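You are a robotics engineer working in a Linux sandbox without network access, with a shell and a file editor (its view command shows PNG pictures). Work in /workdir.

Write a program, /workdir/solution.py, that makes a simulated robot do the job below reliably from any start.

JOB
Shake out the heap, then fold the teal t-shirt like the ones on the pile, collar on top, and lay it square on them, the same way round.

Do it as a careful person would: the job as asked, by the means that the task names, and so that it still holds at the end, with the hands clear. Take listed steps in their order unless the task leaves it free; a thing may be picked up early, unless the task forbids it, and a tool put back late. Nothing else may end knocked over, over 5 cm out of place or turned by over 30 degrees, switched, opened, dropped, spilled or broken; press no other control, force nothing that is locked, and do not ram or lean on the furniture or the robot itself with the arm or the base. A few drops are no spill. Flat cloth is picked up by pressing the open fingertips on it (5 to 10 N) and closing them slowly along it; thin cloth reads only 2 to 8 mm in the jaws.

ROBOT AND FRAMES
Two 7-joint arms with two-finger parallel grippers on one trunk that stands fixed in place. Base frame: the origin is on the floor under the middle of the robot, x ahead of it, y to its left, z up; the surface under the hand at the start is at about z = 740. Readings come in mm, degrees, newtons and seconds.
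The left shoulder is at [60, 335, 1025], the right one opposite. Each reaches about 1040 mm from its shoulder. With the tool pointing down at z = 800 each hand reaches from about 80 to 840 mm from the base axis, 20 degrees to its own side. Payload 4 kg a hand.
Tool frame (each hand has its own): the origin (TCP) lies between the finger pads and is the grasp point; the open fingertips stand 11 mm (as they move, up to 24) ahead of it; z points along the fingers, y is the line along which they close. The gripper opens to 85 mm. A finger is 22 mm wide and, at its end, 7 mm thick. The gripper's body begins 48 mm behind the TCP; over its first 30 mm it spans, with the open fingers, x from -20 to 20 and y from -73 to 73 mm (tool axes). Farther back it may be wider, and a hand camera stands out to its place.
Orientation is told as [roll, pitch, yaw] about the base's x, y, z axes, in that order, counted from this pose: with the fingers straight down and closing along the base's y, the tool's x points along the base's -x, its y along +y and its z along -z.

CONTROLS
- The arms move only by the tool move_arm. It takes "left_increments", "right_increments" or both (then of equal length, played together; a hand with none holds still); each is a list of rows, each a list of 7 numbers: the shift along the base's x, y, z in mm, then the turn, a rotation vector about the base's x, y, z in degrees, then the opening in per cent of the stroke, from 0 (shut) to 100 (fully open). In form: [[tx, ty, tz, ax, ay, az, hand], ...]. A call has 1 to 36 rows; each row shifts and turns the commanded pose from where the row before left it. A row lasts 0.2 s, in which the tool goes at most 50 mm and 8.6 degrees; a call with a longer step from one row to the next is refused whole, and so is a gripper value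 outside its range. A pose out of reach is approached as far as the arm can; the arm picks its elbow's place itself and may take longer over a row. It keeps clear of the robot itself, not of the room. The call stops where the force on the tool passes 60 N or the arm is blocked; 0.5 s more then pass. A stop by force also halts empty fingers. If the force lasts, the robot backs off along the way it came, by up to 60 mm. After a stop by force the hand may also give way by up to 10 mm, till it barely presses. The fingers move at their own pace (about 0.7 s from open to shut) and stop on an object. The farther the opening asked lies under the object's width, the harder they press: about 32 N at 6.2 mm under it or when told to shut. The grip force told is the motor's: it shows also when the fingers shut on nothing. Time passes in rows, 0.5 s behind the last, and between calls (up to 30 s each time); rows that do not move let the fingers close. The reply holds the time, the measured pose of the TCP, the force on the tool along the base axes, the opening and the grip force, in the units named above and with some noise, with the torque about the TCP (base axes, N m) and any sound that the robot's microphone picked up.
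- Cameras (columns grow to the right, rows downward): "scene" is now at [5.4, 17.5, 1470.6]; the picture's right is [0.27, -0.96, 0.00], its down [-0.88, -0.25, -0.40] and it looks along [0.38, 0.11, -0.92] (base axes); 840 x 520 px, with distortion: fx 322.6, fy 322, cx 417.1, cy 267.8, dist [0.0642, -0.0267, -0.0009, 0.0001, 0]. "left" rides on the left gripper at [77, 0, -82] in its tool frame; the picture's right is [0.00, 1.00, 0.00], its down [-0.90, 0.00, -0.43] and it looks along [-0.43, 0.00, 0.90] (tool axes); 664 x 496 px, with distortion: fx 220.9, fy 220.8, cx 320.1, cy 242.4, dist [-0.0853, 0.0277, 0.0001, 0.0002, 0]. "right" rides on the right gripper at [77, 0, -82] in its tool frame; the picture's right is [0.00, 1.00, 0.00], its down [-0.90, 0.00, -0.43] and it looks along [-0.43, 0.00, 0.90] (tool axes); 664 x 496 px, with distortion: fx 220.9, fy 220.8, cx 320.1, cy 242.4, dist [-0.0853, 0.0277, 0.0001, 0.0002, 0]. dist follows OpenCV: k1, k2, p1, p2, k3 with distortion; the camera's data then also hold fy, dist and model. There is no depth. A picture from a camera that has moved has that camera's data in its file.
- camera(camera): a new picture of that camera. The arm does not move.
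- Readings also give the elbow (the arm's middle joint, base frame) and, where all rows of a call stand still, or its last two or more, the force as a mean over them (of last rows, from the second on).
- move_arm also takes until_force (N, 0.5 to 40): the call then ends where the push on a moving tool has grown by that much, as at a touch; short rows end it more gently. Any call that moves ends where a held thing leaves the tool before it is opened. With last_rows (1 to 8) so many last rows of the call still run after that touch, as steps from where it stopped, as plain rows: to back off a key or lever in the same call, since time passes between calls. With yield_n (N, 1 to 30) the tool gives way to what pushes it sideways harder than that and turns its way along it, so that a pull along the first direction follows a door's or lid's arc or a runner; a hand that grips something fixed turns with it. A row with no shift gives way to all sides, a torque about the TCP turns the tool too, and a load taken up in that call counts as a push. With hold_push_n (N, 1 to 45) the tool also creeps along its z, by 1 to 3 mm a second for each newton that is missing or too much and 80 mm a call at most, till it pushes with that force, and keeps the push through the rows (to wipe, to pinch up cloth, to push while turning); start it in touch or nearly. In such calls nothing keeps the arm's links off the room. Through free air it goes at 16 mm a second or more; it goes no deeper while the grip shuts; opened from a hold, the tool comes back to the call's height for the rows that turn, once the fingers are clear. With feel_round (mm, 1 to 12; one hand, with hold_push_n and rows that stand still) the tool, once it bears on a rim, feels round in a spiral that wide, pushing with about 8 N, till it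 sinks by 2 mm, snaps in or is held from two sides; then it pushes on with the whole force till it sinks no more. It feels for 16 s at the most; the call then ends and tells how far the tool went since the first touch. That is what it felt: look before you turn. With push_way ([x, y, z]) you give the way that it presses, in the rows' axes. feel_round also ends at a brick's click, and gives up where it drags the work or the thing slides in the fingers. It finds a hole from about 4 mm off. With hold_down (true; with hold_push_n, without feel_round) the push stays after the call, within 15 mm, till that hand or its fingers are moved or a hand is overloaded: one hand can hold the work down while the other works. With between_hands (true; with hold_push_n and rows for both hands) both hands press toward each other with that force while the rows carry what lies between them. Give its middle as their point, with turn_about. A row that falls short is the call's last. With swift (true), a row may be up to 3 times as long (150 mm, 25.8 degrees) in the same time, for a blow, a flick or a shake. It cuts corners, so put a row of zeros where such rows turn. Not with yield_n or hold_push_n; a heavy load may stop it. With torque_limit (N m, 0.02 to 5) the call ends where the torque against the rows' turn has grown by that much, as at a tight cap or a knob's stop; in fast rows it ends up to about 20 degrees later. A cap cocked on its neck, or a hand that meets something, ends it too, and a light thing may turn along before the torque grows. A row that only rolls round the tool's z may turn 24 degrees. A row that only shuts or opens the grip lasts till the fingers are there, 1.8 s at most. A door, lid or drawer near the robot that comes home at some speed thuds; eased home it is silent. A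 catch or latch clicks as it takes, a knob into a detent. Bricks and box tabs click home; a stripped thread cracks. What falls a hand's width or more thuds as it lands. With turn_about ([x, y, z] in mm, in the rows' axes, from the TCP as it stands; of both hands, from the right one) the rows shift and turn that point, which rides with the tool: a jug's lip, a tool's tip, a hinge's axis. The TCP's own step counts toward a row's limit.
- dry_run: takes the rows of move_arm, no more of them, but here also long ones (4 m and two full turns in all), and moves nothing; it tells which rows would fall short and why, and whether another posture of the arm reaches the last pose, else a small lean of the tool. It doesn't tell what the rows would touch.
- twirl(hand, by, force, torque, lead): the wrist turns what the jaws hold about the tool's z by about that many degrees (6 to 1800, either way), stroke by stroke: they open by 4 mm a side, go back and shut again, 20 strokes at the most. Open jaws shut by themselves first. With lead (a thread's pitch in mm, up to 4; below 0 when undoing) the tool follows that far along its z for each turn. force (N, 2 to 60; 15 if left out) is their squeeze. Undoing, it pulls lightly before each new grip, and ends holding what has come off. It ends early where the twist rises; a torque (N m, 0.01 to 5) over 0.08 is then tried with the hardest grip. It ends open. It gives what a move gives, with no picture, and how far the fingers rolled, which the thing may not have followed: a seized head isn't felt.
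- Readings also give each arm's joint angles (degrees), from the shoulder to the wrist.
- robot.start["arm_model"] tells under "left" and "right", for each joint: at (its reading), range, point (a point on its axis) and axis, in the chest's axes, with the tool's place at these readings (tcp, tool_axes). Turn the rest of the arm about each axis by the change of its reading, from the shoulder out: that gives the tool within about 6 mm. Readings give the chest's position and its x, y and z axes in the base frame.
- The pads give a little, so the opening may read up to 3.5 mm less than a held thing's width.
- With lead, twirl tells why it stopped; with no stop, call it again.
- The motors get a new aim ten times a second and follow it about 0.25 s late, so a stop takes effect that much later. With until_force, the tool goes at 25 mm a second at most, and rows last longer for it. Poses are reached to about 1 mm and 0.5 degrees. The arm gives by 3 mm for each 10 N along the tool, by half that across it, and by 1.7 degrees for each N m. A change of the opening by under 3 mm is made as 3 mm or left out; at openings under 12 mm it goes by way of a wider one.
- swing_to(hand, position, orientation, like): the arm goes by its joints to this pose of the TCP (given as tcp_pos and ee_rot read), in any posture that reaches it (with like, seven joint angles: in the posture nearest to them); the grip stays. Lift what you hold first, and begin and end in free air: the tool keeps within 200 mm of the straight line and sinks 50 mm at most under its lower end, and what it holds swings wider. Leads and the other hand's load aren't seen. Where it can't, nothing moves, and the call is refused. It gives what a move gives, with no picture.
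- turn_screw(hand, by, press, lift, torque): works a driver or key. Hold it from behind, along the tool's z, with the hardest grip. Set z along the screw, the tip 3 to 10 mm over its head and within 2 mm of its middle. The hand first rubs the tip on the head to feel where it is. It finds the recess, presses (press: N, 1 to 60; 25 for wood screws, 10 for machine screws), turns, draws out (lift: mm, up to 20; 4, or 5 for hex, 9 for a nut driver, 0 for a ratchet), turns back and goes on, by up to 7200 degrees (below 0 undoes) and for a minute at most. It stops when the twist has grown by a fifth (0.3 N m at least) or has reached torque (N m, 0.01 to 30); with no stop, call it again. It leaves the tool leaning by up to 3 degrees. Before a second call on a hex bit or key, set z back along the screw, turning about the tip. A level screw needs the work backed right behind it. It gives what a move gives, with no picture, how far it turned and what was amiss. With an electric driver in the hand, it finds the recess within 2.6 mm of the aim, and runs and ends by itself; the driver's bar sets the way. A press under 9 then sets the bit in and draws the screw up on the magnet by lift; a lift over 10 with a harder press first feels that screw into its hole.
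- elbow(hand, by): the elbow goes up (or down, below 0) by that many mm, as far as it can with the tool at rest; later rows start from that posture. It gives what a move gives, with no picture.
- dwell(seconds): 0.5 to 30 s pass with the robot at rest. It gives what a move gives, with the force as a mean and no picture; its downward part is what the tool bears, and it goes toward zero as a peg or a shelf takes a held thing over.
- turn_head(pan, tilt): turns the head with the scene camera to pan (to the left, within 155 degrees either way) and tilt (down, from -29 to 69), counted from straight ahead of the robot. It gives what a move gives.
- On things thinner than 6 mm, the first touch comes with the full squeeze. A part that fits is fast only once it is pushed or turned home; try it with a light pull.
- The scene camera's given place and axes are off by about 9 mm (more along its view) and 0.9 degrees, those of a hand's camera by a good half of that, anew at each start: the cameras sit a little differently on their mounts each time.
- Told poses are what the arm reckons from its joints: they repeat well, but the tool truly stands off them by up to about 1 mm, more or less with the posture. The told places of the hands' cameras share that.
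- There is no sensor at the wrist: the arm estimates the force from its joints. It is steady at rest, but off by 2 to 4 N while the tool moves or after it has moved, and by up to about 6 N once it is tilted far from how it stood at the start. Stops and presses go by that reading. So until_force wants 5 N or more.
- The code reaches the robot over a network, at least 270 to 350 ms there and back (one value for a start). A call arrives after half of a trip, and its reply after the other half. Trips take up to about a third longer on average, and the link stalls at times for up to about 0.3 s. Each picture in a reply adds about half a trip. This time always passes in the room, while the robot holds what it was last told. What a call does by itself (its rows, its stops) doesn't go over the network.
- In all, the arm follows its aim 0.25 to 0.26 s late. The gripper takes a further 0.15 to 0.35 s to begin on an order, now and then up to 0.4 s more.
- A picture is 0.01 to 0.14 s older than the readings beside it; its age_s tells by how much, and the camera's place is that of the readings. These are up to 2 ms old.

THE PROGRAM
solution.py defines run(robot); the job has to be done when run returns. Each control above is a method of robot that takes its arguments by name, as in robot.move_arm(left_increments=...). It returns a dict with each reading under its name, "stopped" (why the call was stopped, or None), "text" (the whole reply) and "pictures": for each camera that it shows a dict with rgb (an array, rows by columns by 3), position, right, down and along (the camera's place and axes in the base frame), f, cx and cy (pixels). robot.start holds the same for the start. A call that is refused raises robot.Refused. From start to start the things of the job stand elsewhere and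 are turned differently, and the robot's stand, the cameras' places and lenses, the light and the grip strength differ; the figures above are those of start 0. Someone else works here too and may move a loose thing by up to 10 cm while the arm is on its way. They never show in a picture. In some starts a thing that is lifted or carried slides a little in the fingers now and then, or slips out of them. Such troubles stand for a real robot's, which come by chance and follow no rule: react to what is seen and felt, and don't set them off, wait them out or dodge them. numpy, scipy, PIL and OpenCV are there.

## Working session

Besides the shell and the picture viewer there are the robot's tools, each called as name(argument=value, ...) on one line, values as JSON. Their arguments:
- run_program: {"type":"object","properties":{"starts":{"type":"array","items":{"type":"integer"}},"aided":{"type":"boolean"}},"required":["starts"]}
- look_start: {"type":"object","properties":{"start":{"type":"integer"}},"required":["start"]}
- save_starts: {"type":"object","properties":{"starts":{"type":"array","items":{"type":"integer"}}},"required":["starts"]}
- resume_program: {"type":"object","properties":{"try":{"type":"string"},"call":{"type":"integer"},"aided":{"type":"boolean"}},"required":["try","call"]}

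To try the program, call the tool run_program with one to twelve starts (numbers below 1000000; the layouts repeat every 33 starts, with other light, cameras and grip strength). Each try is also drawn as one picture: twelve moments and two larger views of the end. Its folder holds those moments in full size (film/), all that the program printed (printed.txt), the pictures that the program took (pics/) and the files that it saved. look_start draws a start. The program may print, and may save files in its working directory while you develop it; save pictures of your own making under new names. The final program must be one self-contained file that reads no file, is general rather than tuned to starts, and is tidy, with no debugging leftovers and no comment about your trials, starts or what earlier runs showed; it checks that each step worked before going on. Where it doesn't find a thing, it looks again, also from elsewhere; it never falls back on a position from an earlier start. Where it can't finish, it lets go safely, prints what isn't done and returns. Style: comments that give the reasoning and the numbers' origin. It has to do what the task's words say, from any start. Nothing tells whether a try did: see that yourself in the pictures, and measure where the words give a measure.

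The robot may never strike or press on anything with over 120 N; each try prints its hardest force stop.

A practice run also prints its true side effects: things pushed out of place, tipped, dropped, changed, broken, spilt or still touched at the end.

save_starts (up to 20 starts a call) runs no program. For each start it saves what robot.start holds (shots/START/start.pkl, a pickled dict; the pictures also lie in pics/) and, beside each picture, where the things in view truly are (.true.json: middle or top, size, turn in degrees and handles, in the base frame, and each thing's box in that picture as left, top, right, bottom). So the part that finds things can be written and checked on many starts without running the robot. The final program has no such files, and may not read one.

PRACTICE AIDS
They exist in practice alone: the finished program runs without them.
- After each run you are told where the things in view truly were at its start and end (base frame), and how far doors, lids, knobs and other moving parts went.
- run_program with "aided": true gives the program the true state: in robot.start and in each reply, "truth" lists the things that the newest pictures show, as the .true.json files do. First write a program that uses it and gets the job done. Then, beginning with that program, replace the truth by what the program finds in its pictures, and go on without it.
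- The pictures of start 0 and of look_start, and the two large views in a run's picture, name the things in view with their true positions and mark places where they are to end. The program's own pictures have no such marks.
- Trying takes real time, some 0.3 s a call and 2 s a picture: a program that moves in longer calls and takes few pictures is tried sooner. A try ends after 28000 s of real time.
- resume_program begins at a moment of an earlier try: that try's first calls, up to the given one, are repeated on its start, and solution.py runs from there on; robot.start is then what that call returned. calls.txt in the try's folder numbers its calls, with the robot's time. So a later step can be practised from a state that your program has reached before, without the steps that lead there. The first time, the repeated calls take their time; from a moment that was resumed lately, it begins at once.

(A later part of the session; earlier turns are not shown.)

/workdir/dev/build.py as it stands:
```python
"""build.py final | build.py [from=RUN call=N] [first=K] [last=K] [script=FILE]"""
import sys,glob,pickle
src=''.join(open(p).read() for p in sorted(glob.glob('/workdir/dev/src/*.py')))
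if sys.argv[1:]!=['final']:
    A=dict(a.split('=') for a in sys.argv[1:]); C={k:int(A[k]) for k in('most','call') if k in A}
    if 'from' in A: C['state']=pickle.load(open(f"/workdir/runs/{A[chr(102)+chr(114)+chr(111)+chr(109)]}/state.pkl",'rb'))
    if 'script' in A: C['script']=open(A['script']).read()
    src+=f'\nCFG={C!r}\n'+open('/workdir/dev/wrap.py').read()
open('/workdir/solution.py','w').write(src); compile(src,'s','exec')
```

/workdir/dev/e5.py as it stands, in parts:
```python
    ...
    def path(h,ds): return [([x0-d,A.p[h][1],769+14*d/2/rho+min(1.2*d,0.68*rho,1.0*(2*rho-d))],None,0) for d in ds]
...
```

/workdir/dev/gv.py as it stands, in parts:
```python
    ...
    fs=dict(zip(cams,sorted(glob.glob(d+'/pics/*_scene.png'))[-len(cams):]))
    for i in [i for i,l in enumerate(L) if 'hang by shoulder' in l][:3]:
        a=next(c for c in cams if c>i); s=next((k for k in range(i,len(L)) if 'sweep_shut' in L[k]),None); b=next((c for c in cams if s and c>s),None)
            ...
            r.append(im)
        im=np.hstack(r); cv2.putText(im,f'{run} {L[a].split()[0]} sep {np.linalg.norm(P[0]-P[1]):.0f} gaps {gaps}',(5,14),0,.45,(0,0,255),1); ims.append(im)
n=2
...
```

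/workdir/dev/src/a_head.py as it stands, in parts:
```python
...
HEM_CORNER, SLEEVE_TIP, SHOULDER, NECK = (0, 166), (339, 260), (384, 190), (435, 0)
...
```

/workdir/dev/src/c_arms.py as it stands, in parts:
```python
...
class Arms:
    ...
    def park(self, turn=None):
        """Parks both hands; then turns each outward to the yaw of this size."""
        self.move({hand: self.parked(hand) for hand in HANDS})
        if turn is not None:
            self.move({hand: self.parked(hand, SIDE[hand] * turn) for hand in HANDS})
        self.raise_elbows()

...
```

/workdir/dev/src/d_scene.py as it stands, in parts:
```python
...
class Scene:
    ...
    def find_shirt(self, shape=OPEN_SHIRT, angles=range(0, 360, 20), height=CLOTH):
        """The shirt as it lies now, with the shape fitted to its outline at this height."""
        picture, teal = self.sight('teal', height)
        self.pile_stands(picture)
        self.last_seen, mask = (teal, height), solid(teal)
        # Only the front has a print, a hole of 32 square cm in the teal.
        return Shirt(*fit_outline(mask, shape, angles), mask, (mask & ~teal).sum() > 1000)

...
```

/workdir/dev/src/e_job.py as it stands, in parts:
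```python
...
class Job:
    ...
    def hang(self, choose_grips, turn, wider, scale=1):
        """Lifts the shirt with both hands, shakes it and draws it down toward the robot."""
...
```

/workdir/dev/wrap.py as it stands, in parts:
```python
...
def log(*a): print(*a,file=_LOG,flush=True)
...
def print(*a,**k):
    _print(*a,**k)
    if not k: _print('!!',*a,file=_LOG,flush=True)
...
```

View /workdir/dev/s.jpg

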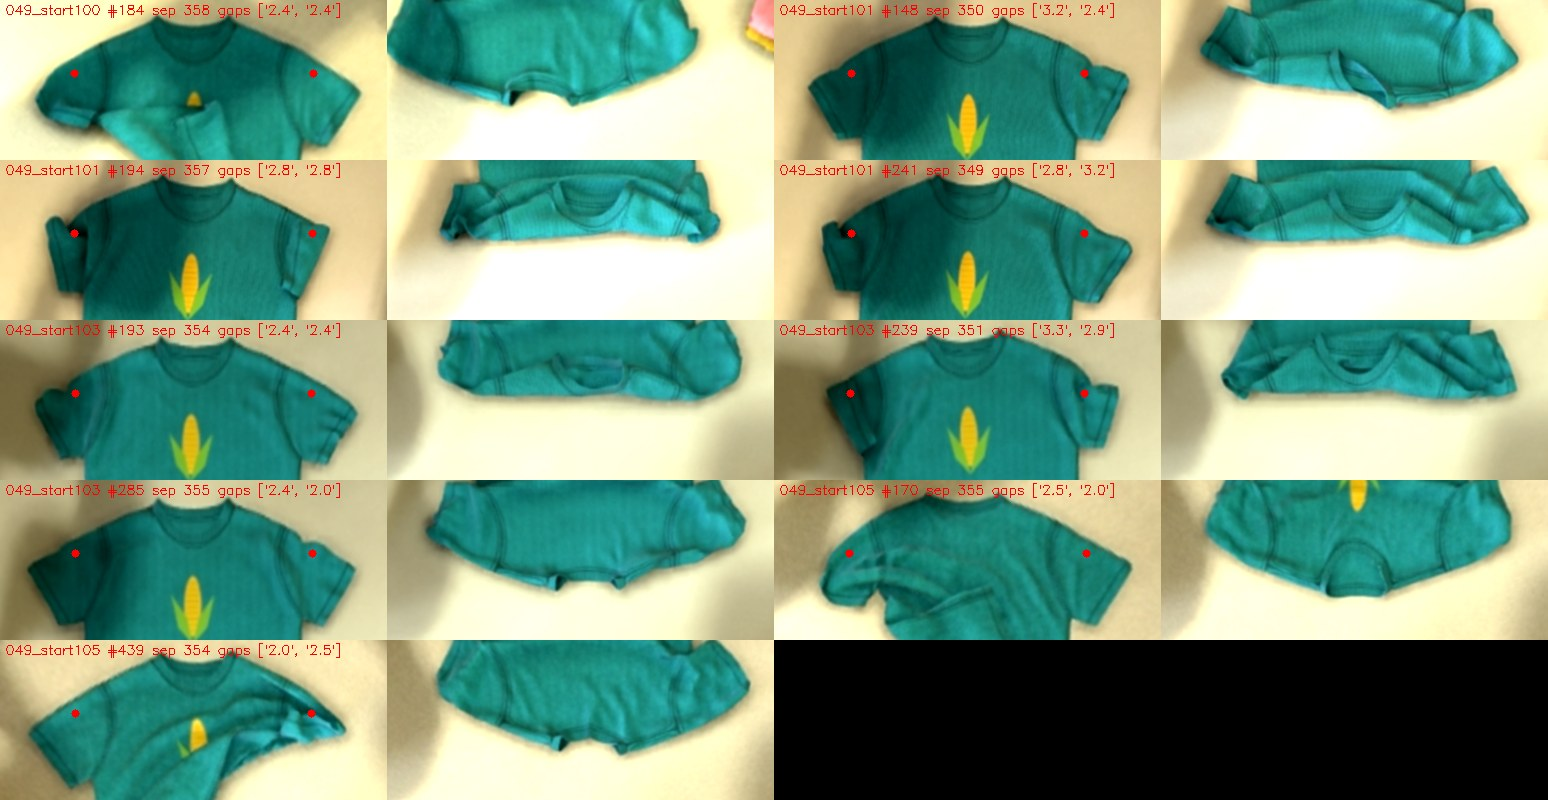

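```bash
cd /workdir/dev; cat > h3.py <<'EOF'
V={'B':(160,4,62),'C':(190,14,62),'D':(190,4,35),'E':(175,10,45)}
names=sorted(V); k0=CFG_K[round(spy.start['left_tcp_pos'][0],1)] if 0 else int(abs(spy.start['left_tcp_pos'][0])*10)%4
out=[]
for k in range(5):
    n=names[(k0+k)%4]; v,wider,turn=V[n]; SHOULDER=(384+(190-v)*.53,v)
    j.arms.park(90)
    if k: j.hang(hem_grips,90,2,1.18); j.arms.park(90)
    log('== variant',n); j.hang(shoulder_grips,turn,wider); s=j.scene.find_shirt(); out.append(f'{n}:{s.misfit:.0f}/{s.mask.sum()/1000:.0f}')
    log(out)
print(out)
EOF
sed -i 's/CFG_K\[round(spy.start\[.left_tcp_pos.\]\[0\],1)\] if 0 else //' h3.py; python3 build.py script=h3.py most=480
```

```text
(no output)
```

run_program(starts=[1019,101,103,1005])

```text
start 1019: the program ran to its end; ended at 440 s after 235 calls; force stops 0; side effects: none; picture: runs/050_start1019/film.png
truly, at the start (base frame, mm): teal t-shirt middle [497.0, 72.0, 742.0], its own corners (two of the hem, then the upper outer ends) [[304.0, 282.0, 742.0], [237.0, -44.0, 742.0], [559.0, -197.0, 743.0], [657.0, 297.0, 741.0]], the middle of its top edge [696.0, 32.0, 742.0], 100% lying open; folded pink t-shirt middle [515.0, -367.0, 771.0], turned -82.0 degrees; folded yellow t-shirt middle [517.0, -371.0, 750.0], turned -84.0 degrees
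truly, at the end (base frame, mm): teal t-shirt middle [480.0, 33.0, 745.0], its own corners (two of the hem, then the upper outer ends) [[701.0, 184.0, 746.0], [686.0, -110.0, 751.0], [381.0, -196.0, 753.0], [382.0, 265.0, 753.0]], the middle of its top edge [310.0, 32.0, 742.0], 93% lying open; folded pink t-shirt middle [515.0, -367.0, 771.0], turned -82.0 degrees; folded yellow t-shirt middle [517.0, -371.0, 750.0], turned -84.0 degrees
['D:15/149', 'E:70/142', 'B:36/143', 'C:45/142', 'D:24/141']

start 101: the program ran to its end; ended at 280 s after 150 calls; force stops 0; side effects: none; picture: runs/050_start101/film.png
truly, at the start (base frame, mm): teal t-shirt middle [461.0, 45.0, 742.0], its own corners (two of the hem, then the upper outer ends) [[220.0, 198.0, 742.0], [240.0, -135.0, 742.0], [591.0, -200.0, 743.0], [560.0, 304.0, 743.0]], the middle of its top edge [664.0, 57.0, 742.0], 100% lying open; folded pink t-shirt middle [535.0, -407.0, 771.0], turned -103.0 degrees; folded yellow t-shirt middle [531.0, -417.0, 750.0], turned -105.0 degrees
truly, at the end (base frame, mm): teal t-shirt middle [503.0, -19.0, 747.0], its own corners (two of the hem, then the upper outer ends) [[707.0, 134.0, 742.0], [700.0, -149.0, 742.0], [425.0, -209.0, 741.0], [356.0, 178.0, 754.0]], the middle of its top edge [434.0, -43.0, 746.0], 78% lying open; folded pink t-shirt middle [535.0, -407.0, 771.0], turned -103.0 degrees; folded yellow t-shirt middle [531.0, -417.0, 750.0], turned -105.0 degrees
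Not done: Failed('a corner of the shirt is not where its outline says')

start 103: the program ran to its end; ended at 457 s after 235 calls; force stops 0; side effects: none; picture: runs/050_start103/film.png
truly, at the start (base frame, mm): teal t-shirt middle [450.0, -67.0, 742.0], its own corners (two of the hem, then the upper outer ends) [[214.0, 93.0, 742.0], [224.0, -240.0, 742.0], [572.0, -316.0, 743.0], [557.0, 189.0, 743.0]], the middle of its top edge [653.0, -61.0, 742.0], 100% lying open; folded pink t-shirt middle [474.0, -519.0, 771.0], turned -82.0 degrees; folded yellow t-shirt middle [476.0, -522.0, 750.0], turned -85.0 degrees
truly, at the end (base frame, mm): teal t-shirt middle [507.0, 3.0, 745.0], its own corners (two of the hem, then the upper outer ends) [[728.0, 158.0, 742.0], [721.0, -153.0, 747.0], [407.0, -196.0, 741.0], [394.0, 199.0, 741.0]], the middle of its top edge [335.0, 8.0, 745.0], 94% lying open; folded pink t-shirt middle [474.0, -519.0, 771.0], turned -82.0 degrees; potato middle [400.0, 620.0, 1076.0], turned 8.0 degrees
['B:15/152', 'C:24/143', 'D:72/137', 'E:69/135', 'B:47/140']

start 1005: the program ran to its end; ended at 445 s after 237 calls; force stops 0; side effects: none; picture: runs/050_start1005/film.png
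truly, at the start (base frame, mm): teal t-shirt middle [475.0, 13.0, 742.0], its own corners (two of the hem, then the upper outer ends) [[257.0, 197.0, 742.0], [231.0, -135.0, 742.0], [570.0, -247.0, 743.0], [609.0, 256.0, 743.0]], the middle of its top edge [677.0, -2.0, 742.0], 100% lying open; folded pink t-shirt middle [378.0, -373.0, 771.0], turned -97.0 degrees; folded yellow t-shirt middle [376.0, -387.0, 750.0], turned -100.0 degrees
truly, at the end (base frame, mm): teal t-shirt middle [487.0, 22.0, 744.0], its own corners (two of the hem, then the upper outer ends) [[706.0, 166.0, 742.0], [705.0, -136.0, 742.0], [389.0, -203.0, 744.0], [377.0, 216.0, 741.0]], the middle of its top edge [311.0, 26.0, 742.0], 93% lying open; folded pink t-shirt middle [378.0, -373.0, 771.0], turned -97.0 degrees; folded yellow t-shirt middle [376.0, -387.0, 750.0], turned -100.0 degrees
['D:8/151', 'E:69/141', 'B:38/141', 'C:47/142', 'D:42/142']
```

```bash
cd /workdir/dev; sed -i "s/if 'hang by shoulder' in l\]\[:3\]/if 'hang by shoulder' in l][:6]/; s/{L\[a\].split()\[0\]} sep/{L[i-1][-9:]} sep/" gv.py; python3 gv.py 050
```

```text
(no output)
```

View /workdir/dev/s.jpg

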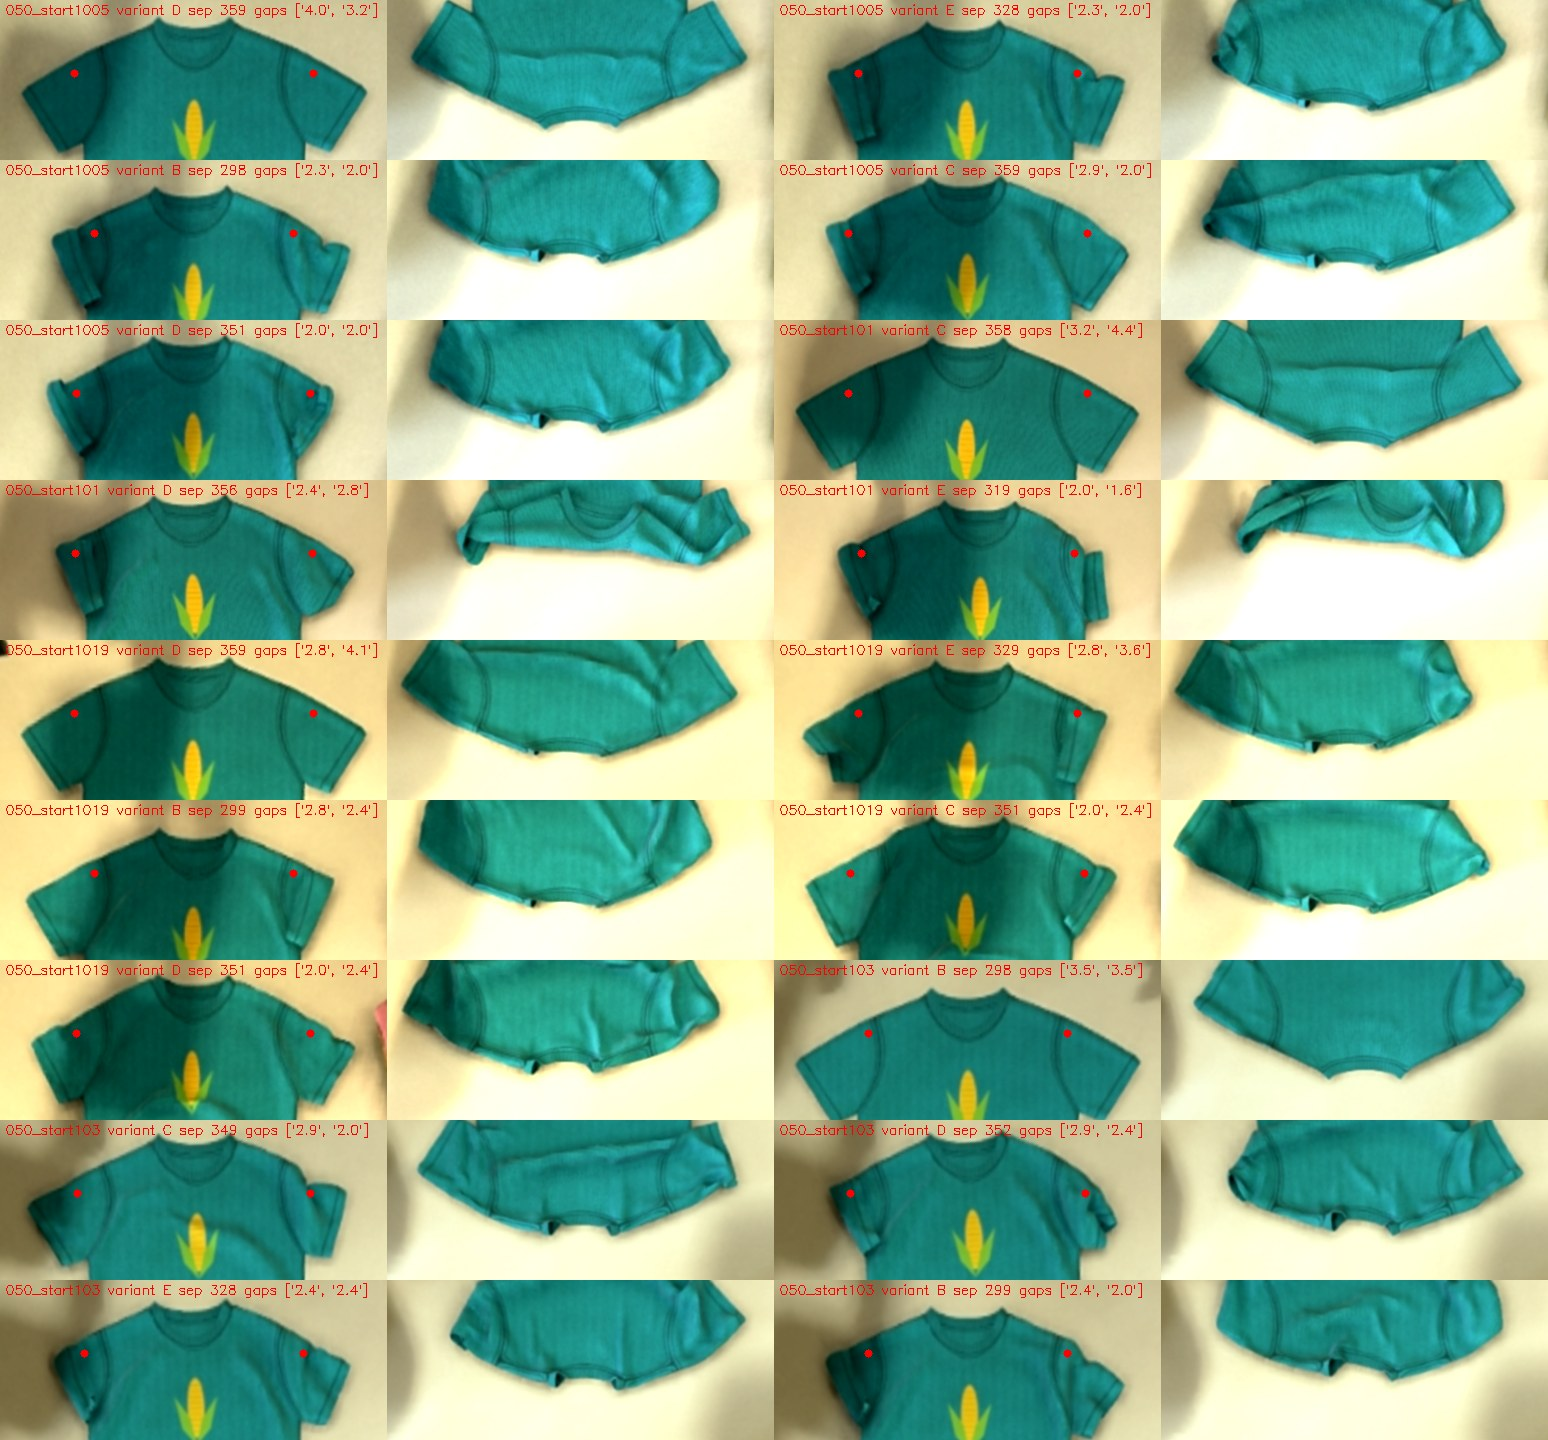

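```bash
cd /workdir/dev; cat > t9.py <<'EOF'
import re,glob,os,sys
R=[]
for d in sum([sorted(glob.glob(f'/workdir/runs/{a}*')) for a in sys.argv[1:]],[]):
    L=open(d+'/log.txt').read().split('\n')
    for s in [k for k,l in enumerate(L) if 'sweep_shut' in l and re.search('<(shake_out|hang)',L[k+3])]:
        g=lambda k:[float(re.search(r'gap([\d.]+)',L[k+h]).group(1)) for h in(1,2)]
        f=[eval(re.search(r' f(\[.*?\])',L[s+h]).group(1))[2] for h in(1,2)]; gf=[re.search(r'gf(\d+)',L[s+h]).group(1) for h in(1,2)]
        m=next(re.search(r'misfit (\d+) area (\d+)',l).groups() for l in L[s:] if '   shirt' in l)
        R.append((int(m[0]),os.path.basename(d),g(s),g(s+3),g(s+6),f,gf,int(m[1])//1000))
for r in sorted(R): print(*r)
EOF
python3 t9.py 040 041 042 047 048
```

```text
8 041_start7 [4.4, 4.4] [4.0, 4.0] [4.0, 4.0] [7, 6] ['6', '5'] 154
8 042_start1014 [4.1, 4.1] [3.6, 4.1] [3.6, 3.6] [7, 7] ['15', '11'] 154
8 048_start1005 [2.9, 2.9] [2.9, 2.9] [2.9, 2.9] [7, 8] ['42', '42'] 153
9 041_start10 [3.6, 3.2] [3.6, 3.2] [3.6, 2.9] [7, 6] ['15', '41'] 153
9 041_start13 [4.4, 4.4] [4.0, 4.4] [4.0, 4.4] [5, 6] ['6', '6'] 152
9 041_start6 [4.5, 4.8] [4.5, 3.5] [4.5, 3.2] [7, 6] ['3', '3'] 152
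9 041_start8 [3.2, 3.2] [3.2, 3.2] [2.7, 3.2] [6, 7] ['38', '39'] 154
9 042_start1009 [4.3, 4.3] [4.3, 4.3] [4.0, 4.0] [6, 7] ['4', '5'] 153
9 042_start1011 [4.8, 3.6] [4.8, 3.6] [4.4, 3.2] [6, 5] ['3', '24'] 152
9 042_start1012 [3.6, 3.6] [3.2, 3.2] [3.2, 3.2] [8, 7] ['30', '29'] 152
9 042_start1016 [3.3, 4.8] [3.3, 3.5] [3.3, 3.3] [8, 7] ['35', '3'] 153
9 047_start1020 [3.3, 3.6] [3.3, 3.3] [3.3, 3.3] [6, 7] ['29', '30'] 154
9 047_start1021 [3.2, 4.0] [3.2, 4.0] [3.2, 4.0] [7, 6] ['32', '8'] 153
9 048_start1004 [3.0, 4.4] [3.0, 3.0] [3.0, 3.0] [7, 9] ['32', '3'] 153
9 048_start1004 [4.4, 3.3] [4.4, 3.3] [4.4, 3.0] [5, 7] ['4', '32'] 153
9 048_start1005 [2.9, 2.9] [2.9, 2.9] [2.9, 2.9] [7, 7] ['42', '42'] 151
9 048_start1005 [3.2, 4.4] [3.2, 4.4] [2.9, 4.4] [7, 6] ['42', '5'] 152
9 048_start1020 [3.3, 3.6] [3.3, 3.3] [3.3, 3.3] [7, 7] ['30', '30'] 153
10 041_start11 [3.8, 3.8] [3.8, 3.8] [3.5, 3.8] [7, 8] ['9', '8'] 152
10 041_start2 [4.1, 4.1] [4.1, 4.1] [3.7, 3.7] [7, 7] ['10', '10'] 150
10 041_start25 [4.3, 4.3] [4.1, 4.1] [3.5, 4.1] [6, 5] ['7', '5'] 152
10 041_start3 [4.3, 4.9] [4.3, 3.6] [4.3, 3.2] [7, 7] ['5', '2'] 151
10 042_start1017 [3.3, 4.0] [3.3, 4.0] [2.6, 3.6] [7, 6] ['38', '12'] 152
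10 047_start1018 [4.2, 4.2] [4.2, 4.2] [3.4, 3.4] [6, 5] ['9', '9'] 152
10 048_start1020 [2.7, 2.4] [2.7, 2.4] [2.7, 2.4] [6, 7] ['29', '30'] 153
11 042_start1010 [3.6, 4.1] [3.6, 4.1] [3.2, 3.6] [6, 7] ['21', '6'] 151
11 042_start1013 [3.1, 3.1] [3.1, 3.1] [3.1, 2.9] [5, 7] ['40', '41'] 152
11 048_start1004 [3.0, 4.1] [3.0, 3.0] [3.0, 3.0] [6, 8] ['32', '3'] 151
11 048_start1020 [2.7, 2.4] [2.7, 2.4] [2.7, 2.4] [7, 7] ['30', '30'] 154
13 041_start9 [4.5, 4.0] [4.0, 4.0] [4.0, 4.0] [7, 6] ['5', '8'] 150
13 042_start1006 [4.3, 3.5] [4.3, 3.2] [4.3, 3.2] [6, 6] ['3', '5'] 151
16 041_start12 [3.3, 2.1] [3.3, 2.1] [2.7, 2.1] [7, 7] ['43', '43'] 152
18 041_start5 [2.6, 4.5] [2.6, 4.5] [1.9, 3.8] [7, 6] ['21', '4'] 149
18 042_start1004 [4.8, 2.2] [3.3, 2.2] [3.3, 1.9] [7, 6] ['3', '31'] 148
19 042_start1007 [3.2, 2.4] [3.2, 2.4] [3.2, 2.0] [6, 6] ['33', '33'] 150
19 048_start1019 [2.8, 3.6] [2.8, 3.2] [2.4, 3.2] [6, 7] ['6', '28'] 149
21 047_start1019 [2.8, 4.1] [2.4, 4.1] [2.4, 3.6] [8, 6] ['8', '10'] 147
24 048_start1019 [3.2, 2.4] [2.4, 2.4] [2.4, 2.4] [8, 8] ['3', '28'] 152
29 042_start1005 [2.0, 2.0] [2.0, 2.0] [2.0, 2.0] [6, 5] ['42', '42'] 144
31 048_start1019 [4.1, 3.6] [3.6, 3.6] [3.6, 3.6] [9, 7] ['10', '7'] 150
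```

```bash
cd /workdir/dev; cat > h3.py <<'EOF'
V={'F':(32,7),'G':(32,10),'H':(40,7)}
names=sorted(V); k0=int(abs(spy.start['left_tcp_pos'][0])*10)%3
out=[]; _sg=shoulder_grips; _pinch=Job.pinch
for k in range(4):
    n=names[(k0+k)%3]; depth,force=V[n]
    def shoulder_grips(s): return {h:g._replace(depth=depth) for h,g in _sg(s).items()}
    j.arms.park(90); Job.pinch=_pinch
    if k: j.hang(hem_grips,90,2,1.18); j.arms.park(90)
    Job.pinch=lambda s,g,**o:_pinch(s,g,force=force)
    log('== variant',n); j.hang(shoulder_grips,62,4); s=j.scene.find_shirt(); out.append(f'{n}:{s.misfit:.0f}/{s.mask.sum()/1000:.0f}')
    log(out)
print(out)
EOF
python3 build.py script=h3.py most=480
```

```text
(no output)
```

run_program(starts=[1019,1007,12,5])

```text
start 1019: the program ran to its end; ended at 354 s after 190 calls; force stops 0; side effects: none; picture: runs/051_start1019/film.png
truly, at the start (base frame, mm): teal t-shirt middle [497.0, 72.0, 742.0], its own corners (two of the hem, then the upper outer ends) [[304.0, 282.0, 742.0], [237.0, -44.0, 742.0], [559.0, -197.0, 743.0], [657.0, 297.0, 741.0]], the middle of its top edge [696.0, 32.0, 742.0], 100% lying open; folded pink t-shirt middle [515.0, -367.0, 771.0], turned -82.0 degrees; folded yellow t-shirt middle [517.0, -371.0, 750.0], turned -84.0 degrees
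truly, at the end (base frame, mm): teal t-shirt middle [480.0, 40.0, 745.0], its own corners (two of the hem, then the upper outer ends) [[695.0, 198.0, 742.0], [683.0, -104.0, 749.0], [339.0, -161.0, 755.0], [363.0, 271.0, 757.0]], the middle of its top edge [413.0, 36.0, 746.0], 82% lying open; folded pink t-shirt middle [515.0, -367.0, 771.0], turned -82.0 degrees; folded yellow t-shirt middle [517.0, -371.0, 750.0], turned -84.0 degrees
['H:19/150', 'F:57/142', 'G:55/135', 'H:71/124']

start 1007: the program ran to its end; ended at 357 s after 190 calls; force stops 0; side effects: none; picture: runs/051_start1007/film.png
truly, at the start (base frame, mm): teal t-shirt middle [505.0, 1.0, 742.0], its own corners (two of the hem, then the upper outer ends) [[288.0, 186.0, 742.0], [261.0, -146.0, 742.0], [599.0, -259.0, 743.0], [640.0, 244.0, 743.0]], the middle of its top edge [707.0, -15.0, 742.0], 100% lying open; folded pink t-shirt middle [515.0, -390.0, 771.0], turned -79.0 degrees; folded yellow t-shirt middle [517.0, -392.0, 750.0], turned -82.0 degrees
truly, at the end (base frame, mm): teal t-shirt middle [487.0, 19.0, 745.0], its own corners (two of the hem, then the upper outer ends) [[701.0, 177.0, 743.0], [700.0, -142.0, 742.0], [391.0, -185.0, 753.0], [372.0, 247.0, 756.0]], the middle of its top edge [425.0, 17.0, 747.0], 83% lying open; folded pink t-shirt middle [515.0, -390.0, 771.0], turned -79.0 degrees; folded yellow t-shirt middle [517.0, -392.0, 750.0], turned -82.0 degrees
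['G:14/150', 'H:68/124', 'F:68/126', 'G:68/127']

start 12: the program ran to its end; ended at 349 s after 190 calls; force stops 0; side effects: none; picture: runs/051_start12/film.png
truly, at the start (base frame, mm): teal t-shirt middle [494.0, -1.0, 742.0], its own corners (two of the hem, then the upper outer ends) [[294.0, 202.0, 742.0], [238.0, -126.0, 742.0], [565.0, -269.0, 743.0], [650.0, 228.0, 743.0]], the middle of its top edge [694.0, -35.0, 742.0], 100% lying open; folded pink t-shirt middle [463.0, -443.0, 771.0], turned -88.0 degrees; folded yellow t-shirt middle [462.0, -451.0, 750.0], turned -91.0 degrees
truly, at the end (base frame, mm): teal t-shirt middle [469.0, -2.0, 746.0], its own corners (two of the hem, then the upper outer ends) [[681.0, 150.0, 742.0], [652.0, -151.0, 749.0], [383.0, -214.0, 753.0], [394.0, 187.0, 749.0]], the middle of its top edge [441.0, 1.0, 753.0], 78% lying open; folded pink t-shirt middle [463.0, -443.0, 771.0], turned -88.0 degrees; folded yellow t-shirt middle [462.0, -451.0, 750.0], turned -91.0 degrees
['H:10/154', 'F:68/132', 'G:84/125', 'H:66/117']

start 5: the program ran to its end; ended at 357 s after 191 calls; force stops 0; side effects: none; picture: runs/051_start5/film.png
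truly, at the start (base frame, mm): teal t-shirt middle [476.0, 11.0, 742.0], its own corners (two of the hem, then the upper outer ends) [[225.0, 146.0, 742.0], [268.0, -185.0, 742.0], [623.0, -224.0, 743.0], [557.0, 276.0, 743.0]], the middle of its top edge [677.0, 37.0, 742.0], 100% lying open; folded pink t-shirt middle [418.0, -393.0, 771.0], turned -80.0 degrees; folded yellow t-shirt middle [420.0, -395.0, 750.0], turned -82.0 degrees
truly, at the end (base frame, mm): teal t-shirt middle [495.0, 4.0, 746.0], its own corners (two of the hem, then the upper outer ends) [[711.0, 161.0, 742.0], [706.0, -143.0, 742.0], [345.0, -158.0, 745.0], [353.0, 200.0, 752.0]], the middle of its top edge [410.0, -1.0, 746.0], 81% lying open; folded pink t-shirt middle [418.0, -393.0, 771.0], turned -80.0 degrees; folded yellow t-shirt middle [420.0, -395.0, 750.0], turned -82.0 degrees
['G:16/150', 'H:80/120', 'F:89/116', 'G:66/123']
```

```bash
cd /workdir/dev; python3 gv.py 051
```

```text
(no output)
```

View /workdir/dev/s.jpg

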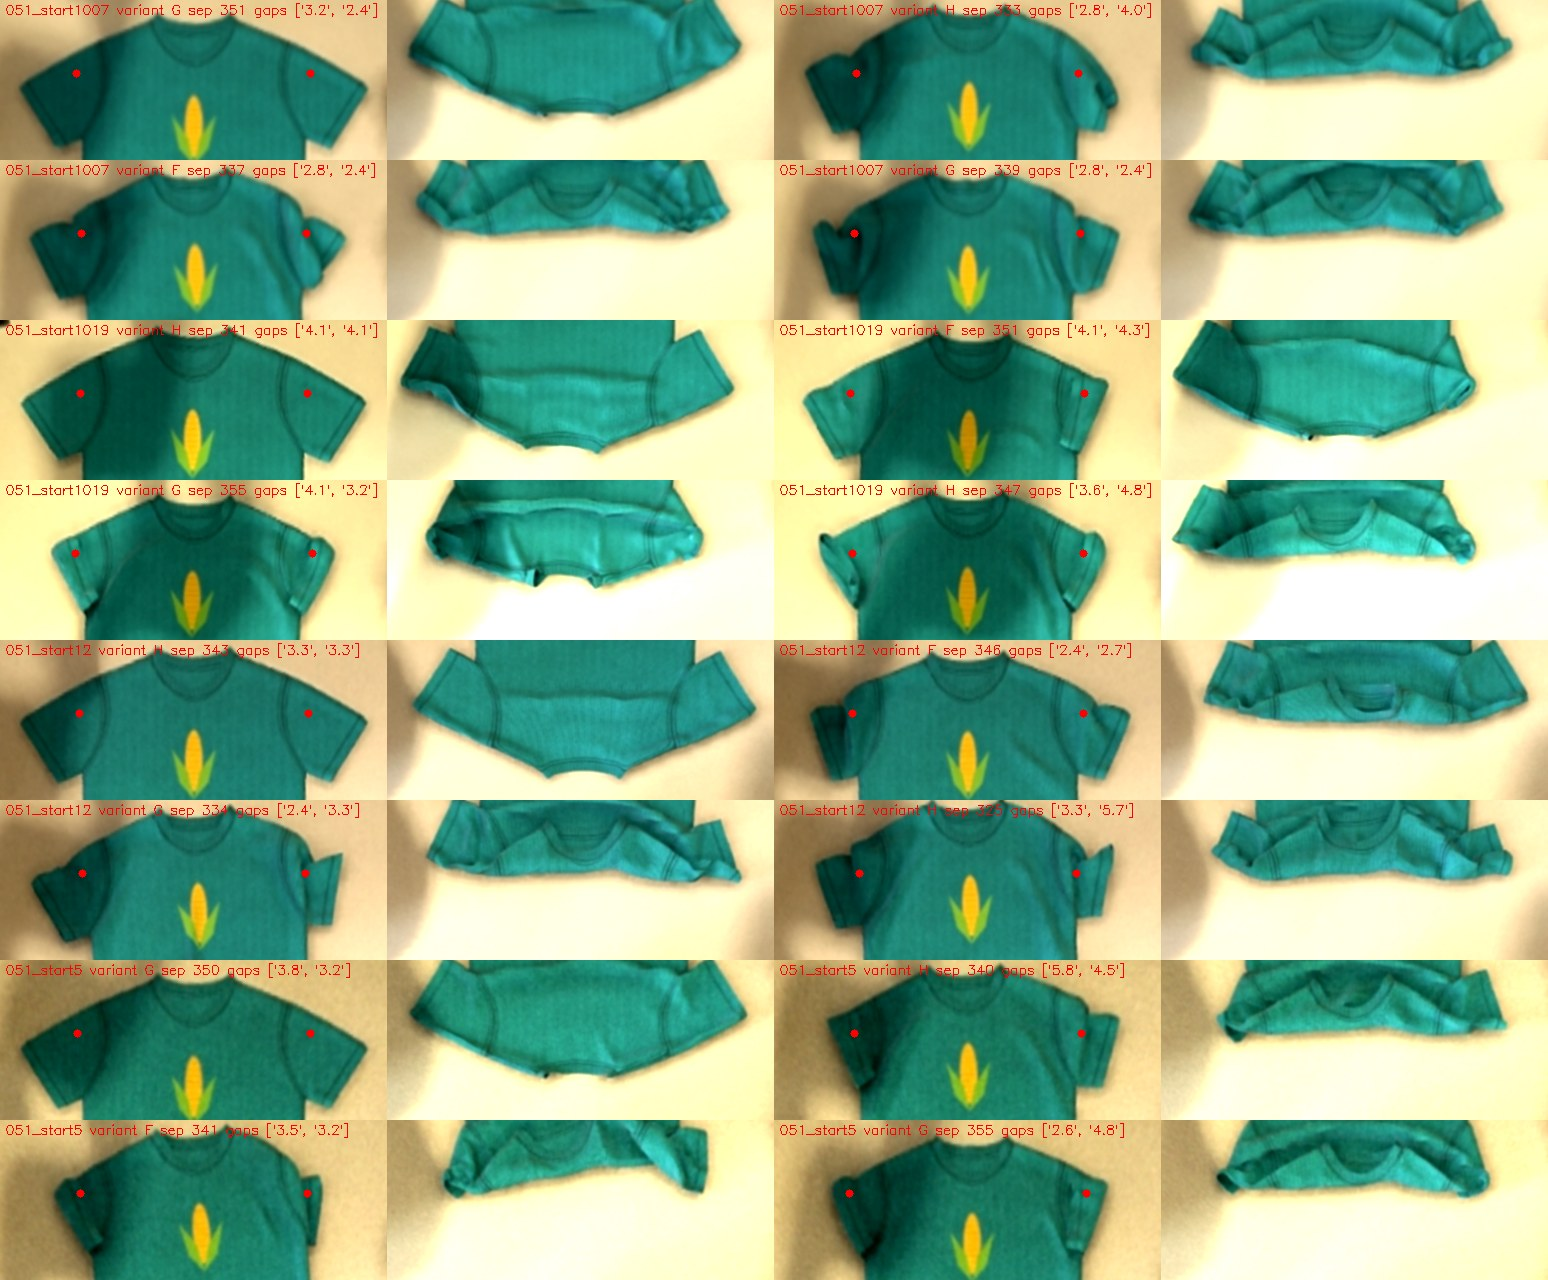

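```bash
cd /workdir/dev; cat > h3.py <<'EOF'
out=[]; _sg=shoulder_grips
def shoulder_grips(s): return {h:g._replace(lean=5*g.inward) for h,g in _sg(s).items()}
for k in range(2):
    j.arms.park(90)
    if k: j.hang(hem_grips,90,2,1.18); j.arms.park(90)
    log('== variant L'); j.hang(shoulder_grips,62,4); s=j.scene.find_shirt(); out.append(f'{s.misfit:.0f}/{s.mask.sum()/1000:.0f}')
print(out)
EOF
python3 build.py script=h3.py most=480
```

```text
(no output)
```

run_program(starts=[1019,1007,12,5,1005,1004,1006,9])

```text
start 1019: the program ran to its end; ended at 188 s after 101 calls; force stops 0; side effects: none; picture: runs/052_start1019/film.png
truly, at the start (base frame, mm): teal t-shirt middle [497.0, 72.0, 742.0], its own corners (two of the hem, then the upper outer ends) [[304.0, 282.0, 742.0], [237.0, -44.0, 742.0], [559.0, -197.0, 743.0], [657.0, 297.0, 741.0]], the middle of its top edge [696.0, 32.0, 742.0], 100% lying open; folded pink t-shirt middle [515.0, -367.0, 771.0], turned -82.0 degrees; folded yellow t-shirt middle [517.0, -371.0, 750.0], turned -84.0 degrees
truly, at the end (base frame, mm): teal t-shirt middle [484.0, 35.0, 744.0], its own corners (two of the hem, then the upper outer ends) [[706.0, 188.0, 742.0], [705.0, -118.0, 743.0], [343.0, -154.0, 748.0], [382.0, 267.0, 746.0]], the middle of its top edge [308.0, 29.0, 742.0], 94% lying open; folded pink t-shirt middle [515.0, -367.0, 771.0], turned -82.0 degrees; folded yellow t-shirt middle [517.0, -371.0, 750.0], turned -84.0 degrees
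['22/147', '61/142']

start 1007: the program ran to its end; ended at 191 s after 101 calls; force stops 0; side effects: none; picture: runs/052_start1007/film.png
truly, at the start (base frame, mm): teal t-shirt middle [505.0, 1.0, 742.0], its own corners (two of the hem, then the upper outer ends) [[288.0, 186.0, 742.0], [261.0, -146.0, 742.0], [599.0, -259.0, 743.0], [640.0, 244.0, 743.0]], the middle of its top edge [707.0, -15.0, 742.0], 100% lying open; folded pink t-shirt middle [515.0, -390.0, 771.0], turned -79.0 degrees; folded yellow t-shirt middle [517.0, -392.0, 750.0], turned -82.0 degrees
truly, at the end (base frame, mm): teal t-shirt middle [490.0, 18.0, 744.0], its own corners (two of the hem, then the upper outer ends) [[711.0, 178.0, 742.0], [710.0, -141.0, 742.0], [377.0, -199.0, 759.0], [383.0, 252.0, 754.0]], the middle of its top edge [316.0, 16.0, 748.0], 96% lying open; folded pink t-shirt middle [515.0, -390.0, 771.0], turned -79.0 degrees; folded yellow t-shirt middle [517.0, -392.0, 750.0], turned -82.0 degrees
['18/152', '24/146']

start 12: the program ran to its end; ended at 189 s after 100 calls; force stops 0; side effects: none; picture: runs/052_start12/film.png
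truly, at the start (base frame, mm): teal t-shirt middle [494.0, -1.0, 742.0], its own corners (two of the hem, then the upper outer ends) [[294.0, 202.0, 742.0], [238.0, -126.0, 742.0], [565.0, -269.0, 743.0], [650.0, 228.0, 743.0]], the middle of its top edge [694.0, -35.0, 742.0], 100% lying open; folded pink t-shirt middle [463.0, -443.0, 771.0], turned -88.0 degrees; folded yellow t-shirt middle [462.0, -451.0, 750.0], turned -91.0 degrees
truly, at the end (base frame, mm): teal t-shirt middle [495.0, 12.0, 745.0], its own corners (two of the hem, then the upper outer ends) [[709.0, 166.0, 750.0], [698.0, -131.0, 749.0], [366.0, -214.0, 753.0], [381.0, 241.0, 754.0]], the middle of its top edge [429.0, 17.0, 746.0], 86% lying open; folded pink t-shirt middle [463.0, -443.0, 771.0], turned -88.0 degrees; folded yellow t-shirt middle [462.0, -451.0, 750.0], turned -91.0 degrees
['17/151', '84/130']

start 5: the program ran to its end; ended at 187 s after 100 calls; force stops 0; side effects: none; picture: runs/052_start5/film.png
truly, at the start (base frame, mm): teal t-shirt middle [476.0, 11.0, 742.0], its own corners (two of the hem, then the upper outer ends) [[225.0, 146.0, 742.0], [268.0, -185.0, 742.0], [623.0, -224.0, 743.0], [557.0, 276.0, 743.0]], the middle of its top edge [677.0, 37.0, 742.0], 100% lying open; folded pink t-shirt middle [418.0, -393.0, 771.0], turned -80.0 degrees; folded yellow t-shirt middle [420.0, -395.0, 750.0], turned -82.0 degrees
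truly, at the end (base frame, mm): teal t-shirt middle [494.0, 13.0, 746.0], its own corners (two of the hem, then the upper outer ends) [[710.0, 168.0, 742.0], [701.0, -135.0, 748.0], [386.0, -217.0, 754.0], [354.0, 175.0, 745.0]], the middle of its top edge [426.0, 11.0, 746.0], 83% lying open; folded pink t-shirt middle [418.0, -393.0, 771.0], turned -80.0 degrees; folded yellow t-shirt middle [420.0, -395.0, 750.0], turned -82.0 degrees
['14/151', '75/125']

start 1005: the program ran to its end; ended at 182 s after 100 calls; force stops 0; side effects: none; picture: runs/052_start1005/film.png
truly, at the start (base frame, mm): teal t-shirt middle [475.0, 13.0, 742.0], its own corners (two of the hem, then the upper outer ends) [[257.0, 197.0, 742.0], [231.0, -135.0, 742.0], [570.0, -247.0, 743.0], [609.0, 256.0, 743.0]], the middle of its top edge [677.0, -2.0, 742.0], 100% lying open; folded pink t-shirt middle [378.0, -373.0, 771.0], turned -97.0 degrees; folded yellow t-shirt middle [376.0, -387.0, 750.0], turned -100.0 degrees
truly, at the end (base frame, mm): teal t-shirt middle [486.0, 20.0, 744.0], its own corners (two of the hem, then the upper outer ends) [[705.0, 180.0, 742.0], [712.0, -134.0, 742.0], [388.0, -220.0, 747.0], [374.0, 250.0, 747.0]], the middle of its top edge [303.0, 19.0, 742.0], 98% lying open; folded pink t-shirt middle [378.0, -373.0, 771.0], turned -97.0 degrees; folded yellow t-shirt middle [376.0, -387.0, 750.0], turned -100.0 degrees
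['21/149', '21/147']

start 1004: the program ran to its end; ended at 190 s after 101 calls; force stops 0; side effects: none; picture: runs/052_start1004/film.png
truly, at the start (base frame, mm): teal t-shirt middle [466.0, 17.0, 742.0], its own corners (two of the hem, then the upper outer ends) [[228.0, 174.0, 742.0], [241.0, -158.0, 742.0], [591.0, -230.0, 743.0], [571.0, 274.0, 743.0]], the middle of its top edge [669.0, 25.0, 742.0], 100% lying open; folded pink t-shirt middle [497.0, -425.0, 771.0], turned -96.0 degrees; folded yellow t-shirt middle [494.0, -438.0, 750.0], turned -99.0 degrees
truly, at the end (base frame, mm): teal t-shirt middle [483.0, -9.0, 745.0], its own corners (two of the hem, then the upper outer ends) [[699.0, 159.0, 744.0], [697.0, -144.0, 747.0], [388.0, -242.0, 754.0], [329.0, 140.0, 746.0]], the middle of its top edge [387.0, -15.0, 756.0], 85% lying open; folded pink t-shirt middle [497.0, -425.0, 771.0], turned -96.0 degrees; folded yellow t-shirt middle [494.0, -438.0, 750.0], turned -99.0 degrees
['13/151', '86/128']

start 1006: the program ran to its end; ended at 194 s after 100 calls; force stops 0; side effects: none; picture: runs/052_start1006/film.png
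truly, at the start (base frame, mm): teal t-shirt middle [493.0, 55.0, 742.0], its own corners (two of the hem, then the upper outer ends) [[293.0, 258.0, 742.0], [237.0, -71.0, 742.0], [564.0, -213.0, 743.0], [648.0, 285.0, 742.0]], the middle of its top edge [693.0, 21.0, 742.0], 100% lying open; folded pink t-shirt middle [470.0, -341.0, 771.0], turned -99.0 degrees; folded yellow t-shirt middle [467.0, -355.0, 750.0], turned -102.0 degrees
truly, at the end (base frame, mm): teal t-shirt middle [489.0, 53.0, 745.0], its own corners (two of the hem, then the upper outer ends) [[694.0, 209.0, 749.0], [699.0, -101.0, 748.0], [370.0, -181.0, 754.0], [346.0, 224.0, 747.0]], the middle of its top edge [428.0, 48.0, 746.0], 82% lying open; folded pink t-shirt middle [470.0, -341.0, 771.0], turned -99.0 degrees; folded yellow t-shirt middle [467.0, -355.0, 750.0], turned -102.0 degrees
['18/151', '75/125']

start 9: the program ran to its end; ended at 190 s after 101 calls; force stops 0; side effects: none; picture: runs/052_start9/film.png
truly, at the start (base frame, mm): teal t-shirt middle [487.0, 18.0, 742.0], its own corners (two of the hem, then the upper outer ends) [[227.0, 134.0, 742.0], [294.0, -192.0, 742.0], [650.0, -206.0, 743.0], [548.0, 288.0, 743.0]], the middle of its top edge [686.0, 59.0, 742.0], 100% lying open; folded pink t-shirt middle [417.0, -378.0, 771.0], turned -75.0 degrees; folded yellow t-shirt middle [419.0, -381.0, 750.0], turned -77.0 degrees
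truly, at the end (base frame, mm): teal t-shirt middle [495.0, 24.0, 746.0], its own corners (two of the hem, then the upper outer ends) [[700.0, 180.0, 747.0], [699.0, -133.0, 742.0], [377.0, -195.0, 755.0], [351.0, 219.0, 749.0]], the middle of its top edge [453.0, -6.0, 765.0], 79% lying open; folded pink t-shirt middle [417.0, -378.0, 771.0], turned -75.0 degrees; folded yellow t-shirt middle [419.0, -381.0, 750.0], turned -77.0 degrees
['13/149', '94/119']
```

```bash
cd /workdir/dev; python3 gv.py 052
```

```text
(no output)
```

View /workdir/dev/s.jpg

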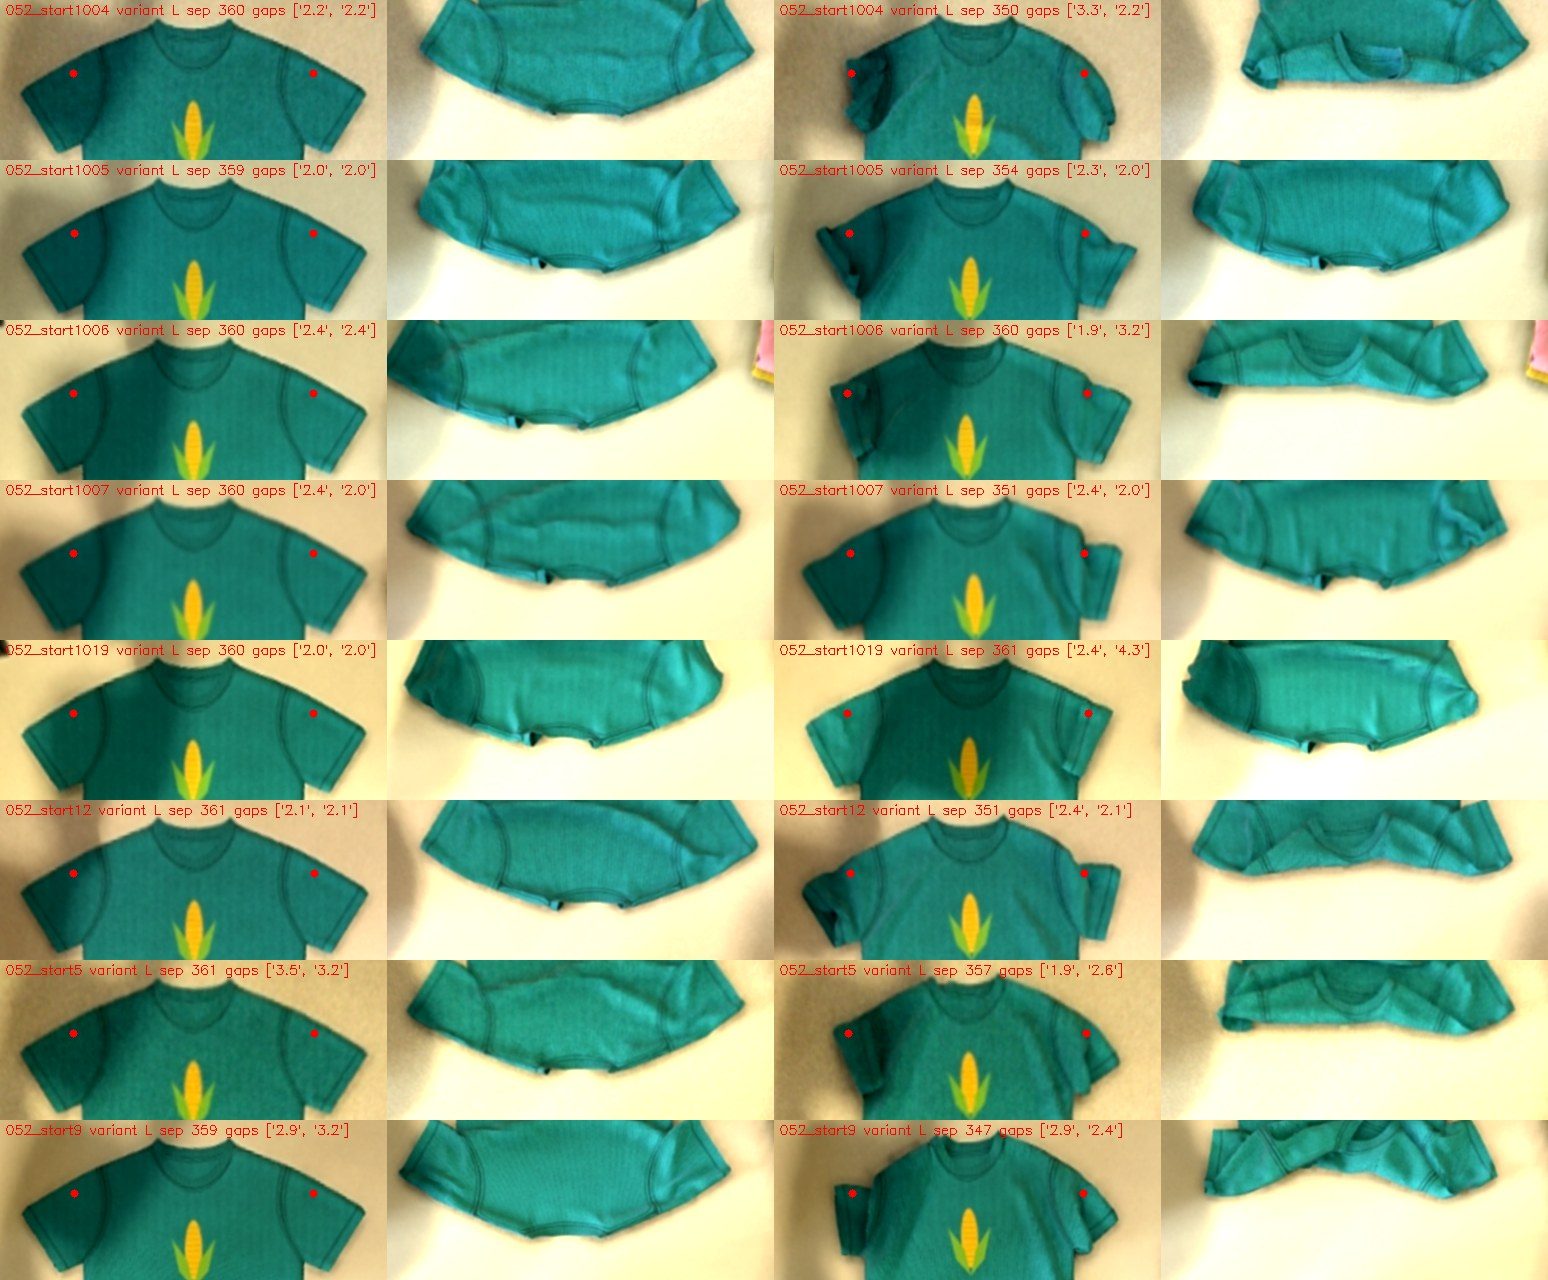

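```bash
cd /workdir/dev; sed -i 's/lean=5\*g.inward/lean=-3*g.inward/' h3.py; python3 build.py script=h3.py most=480
```

```text
(no output)
```

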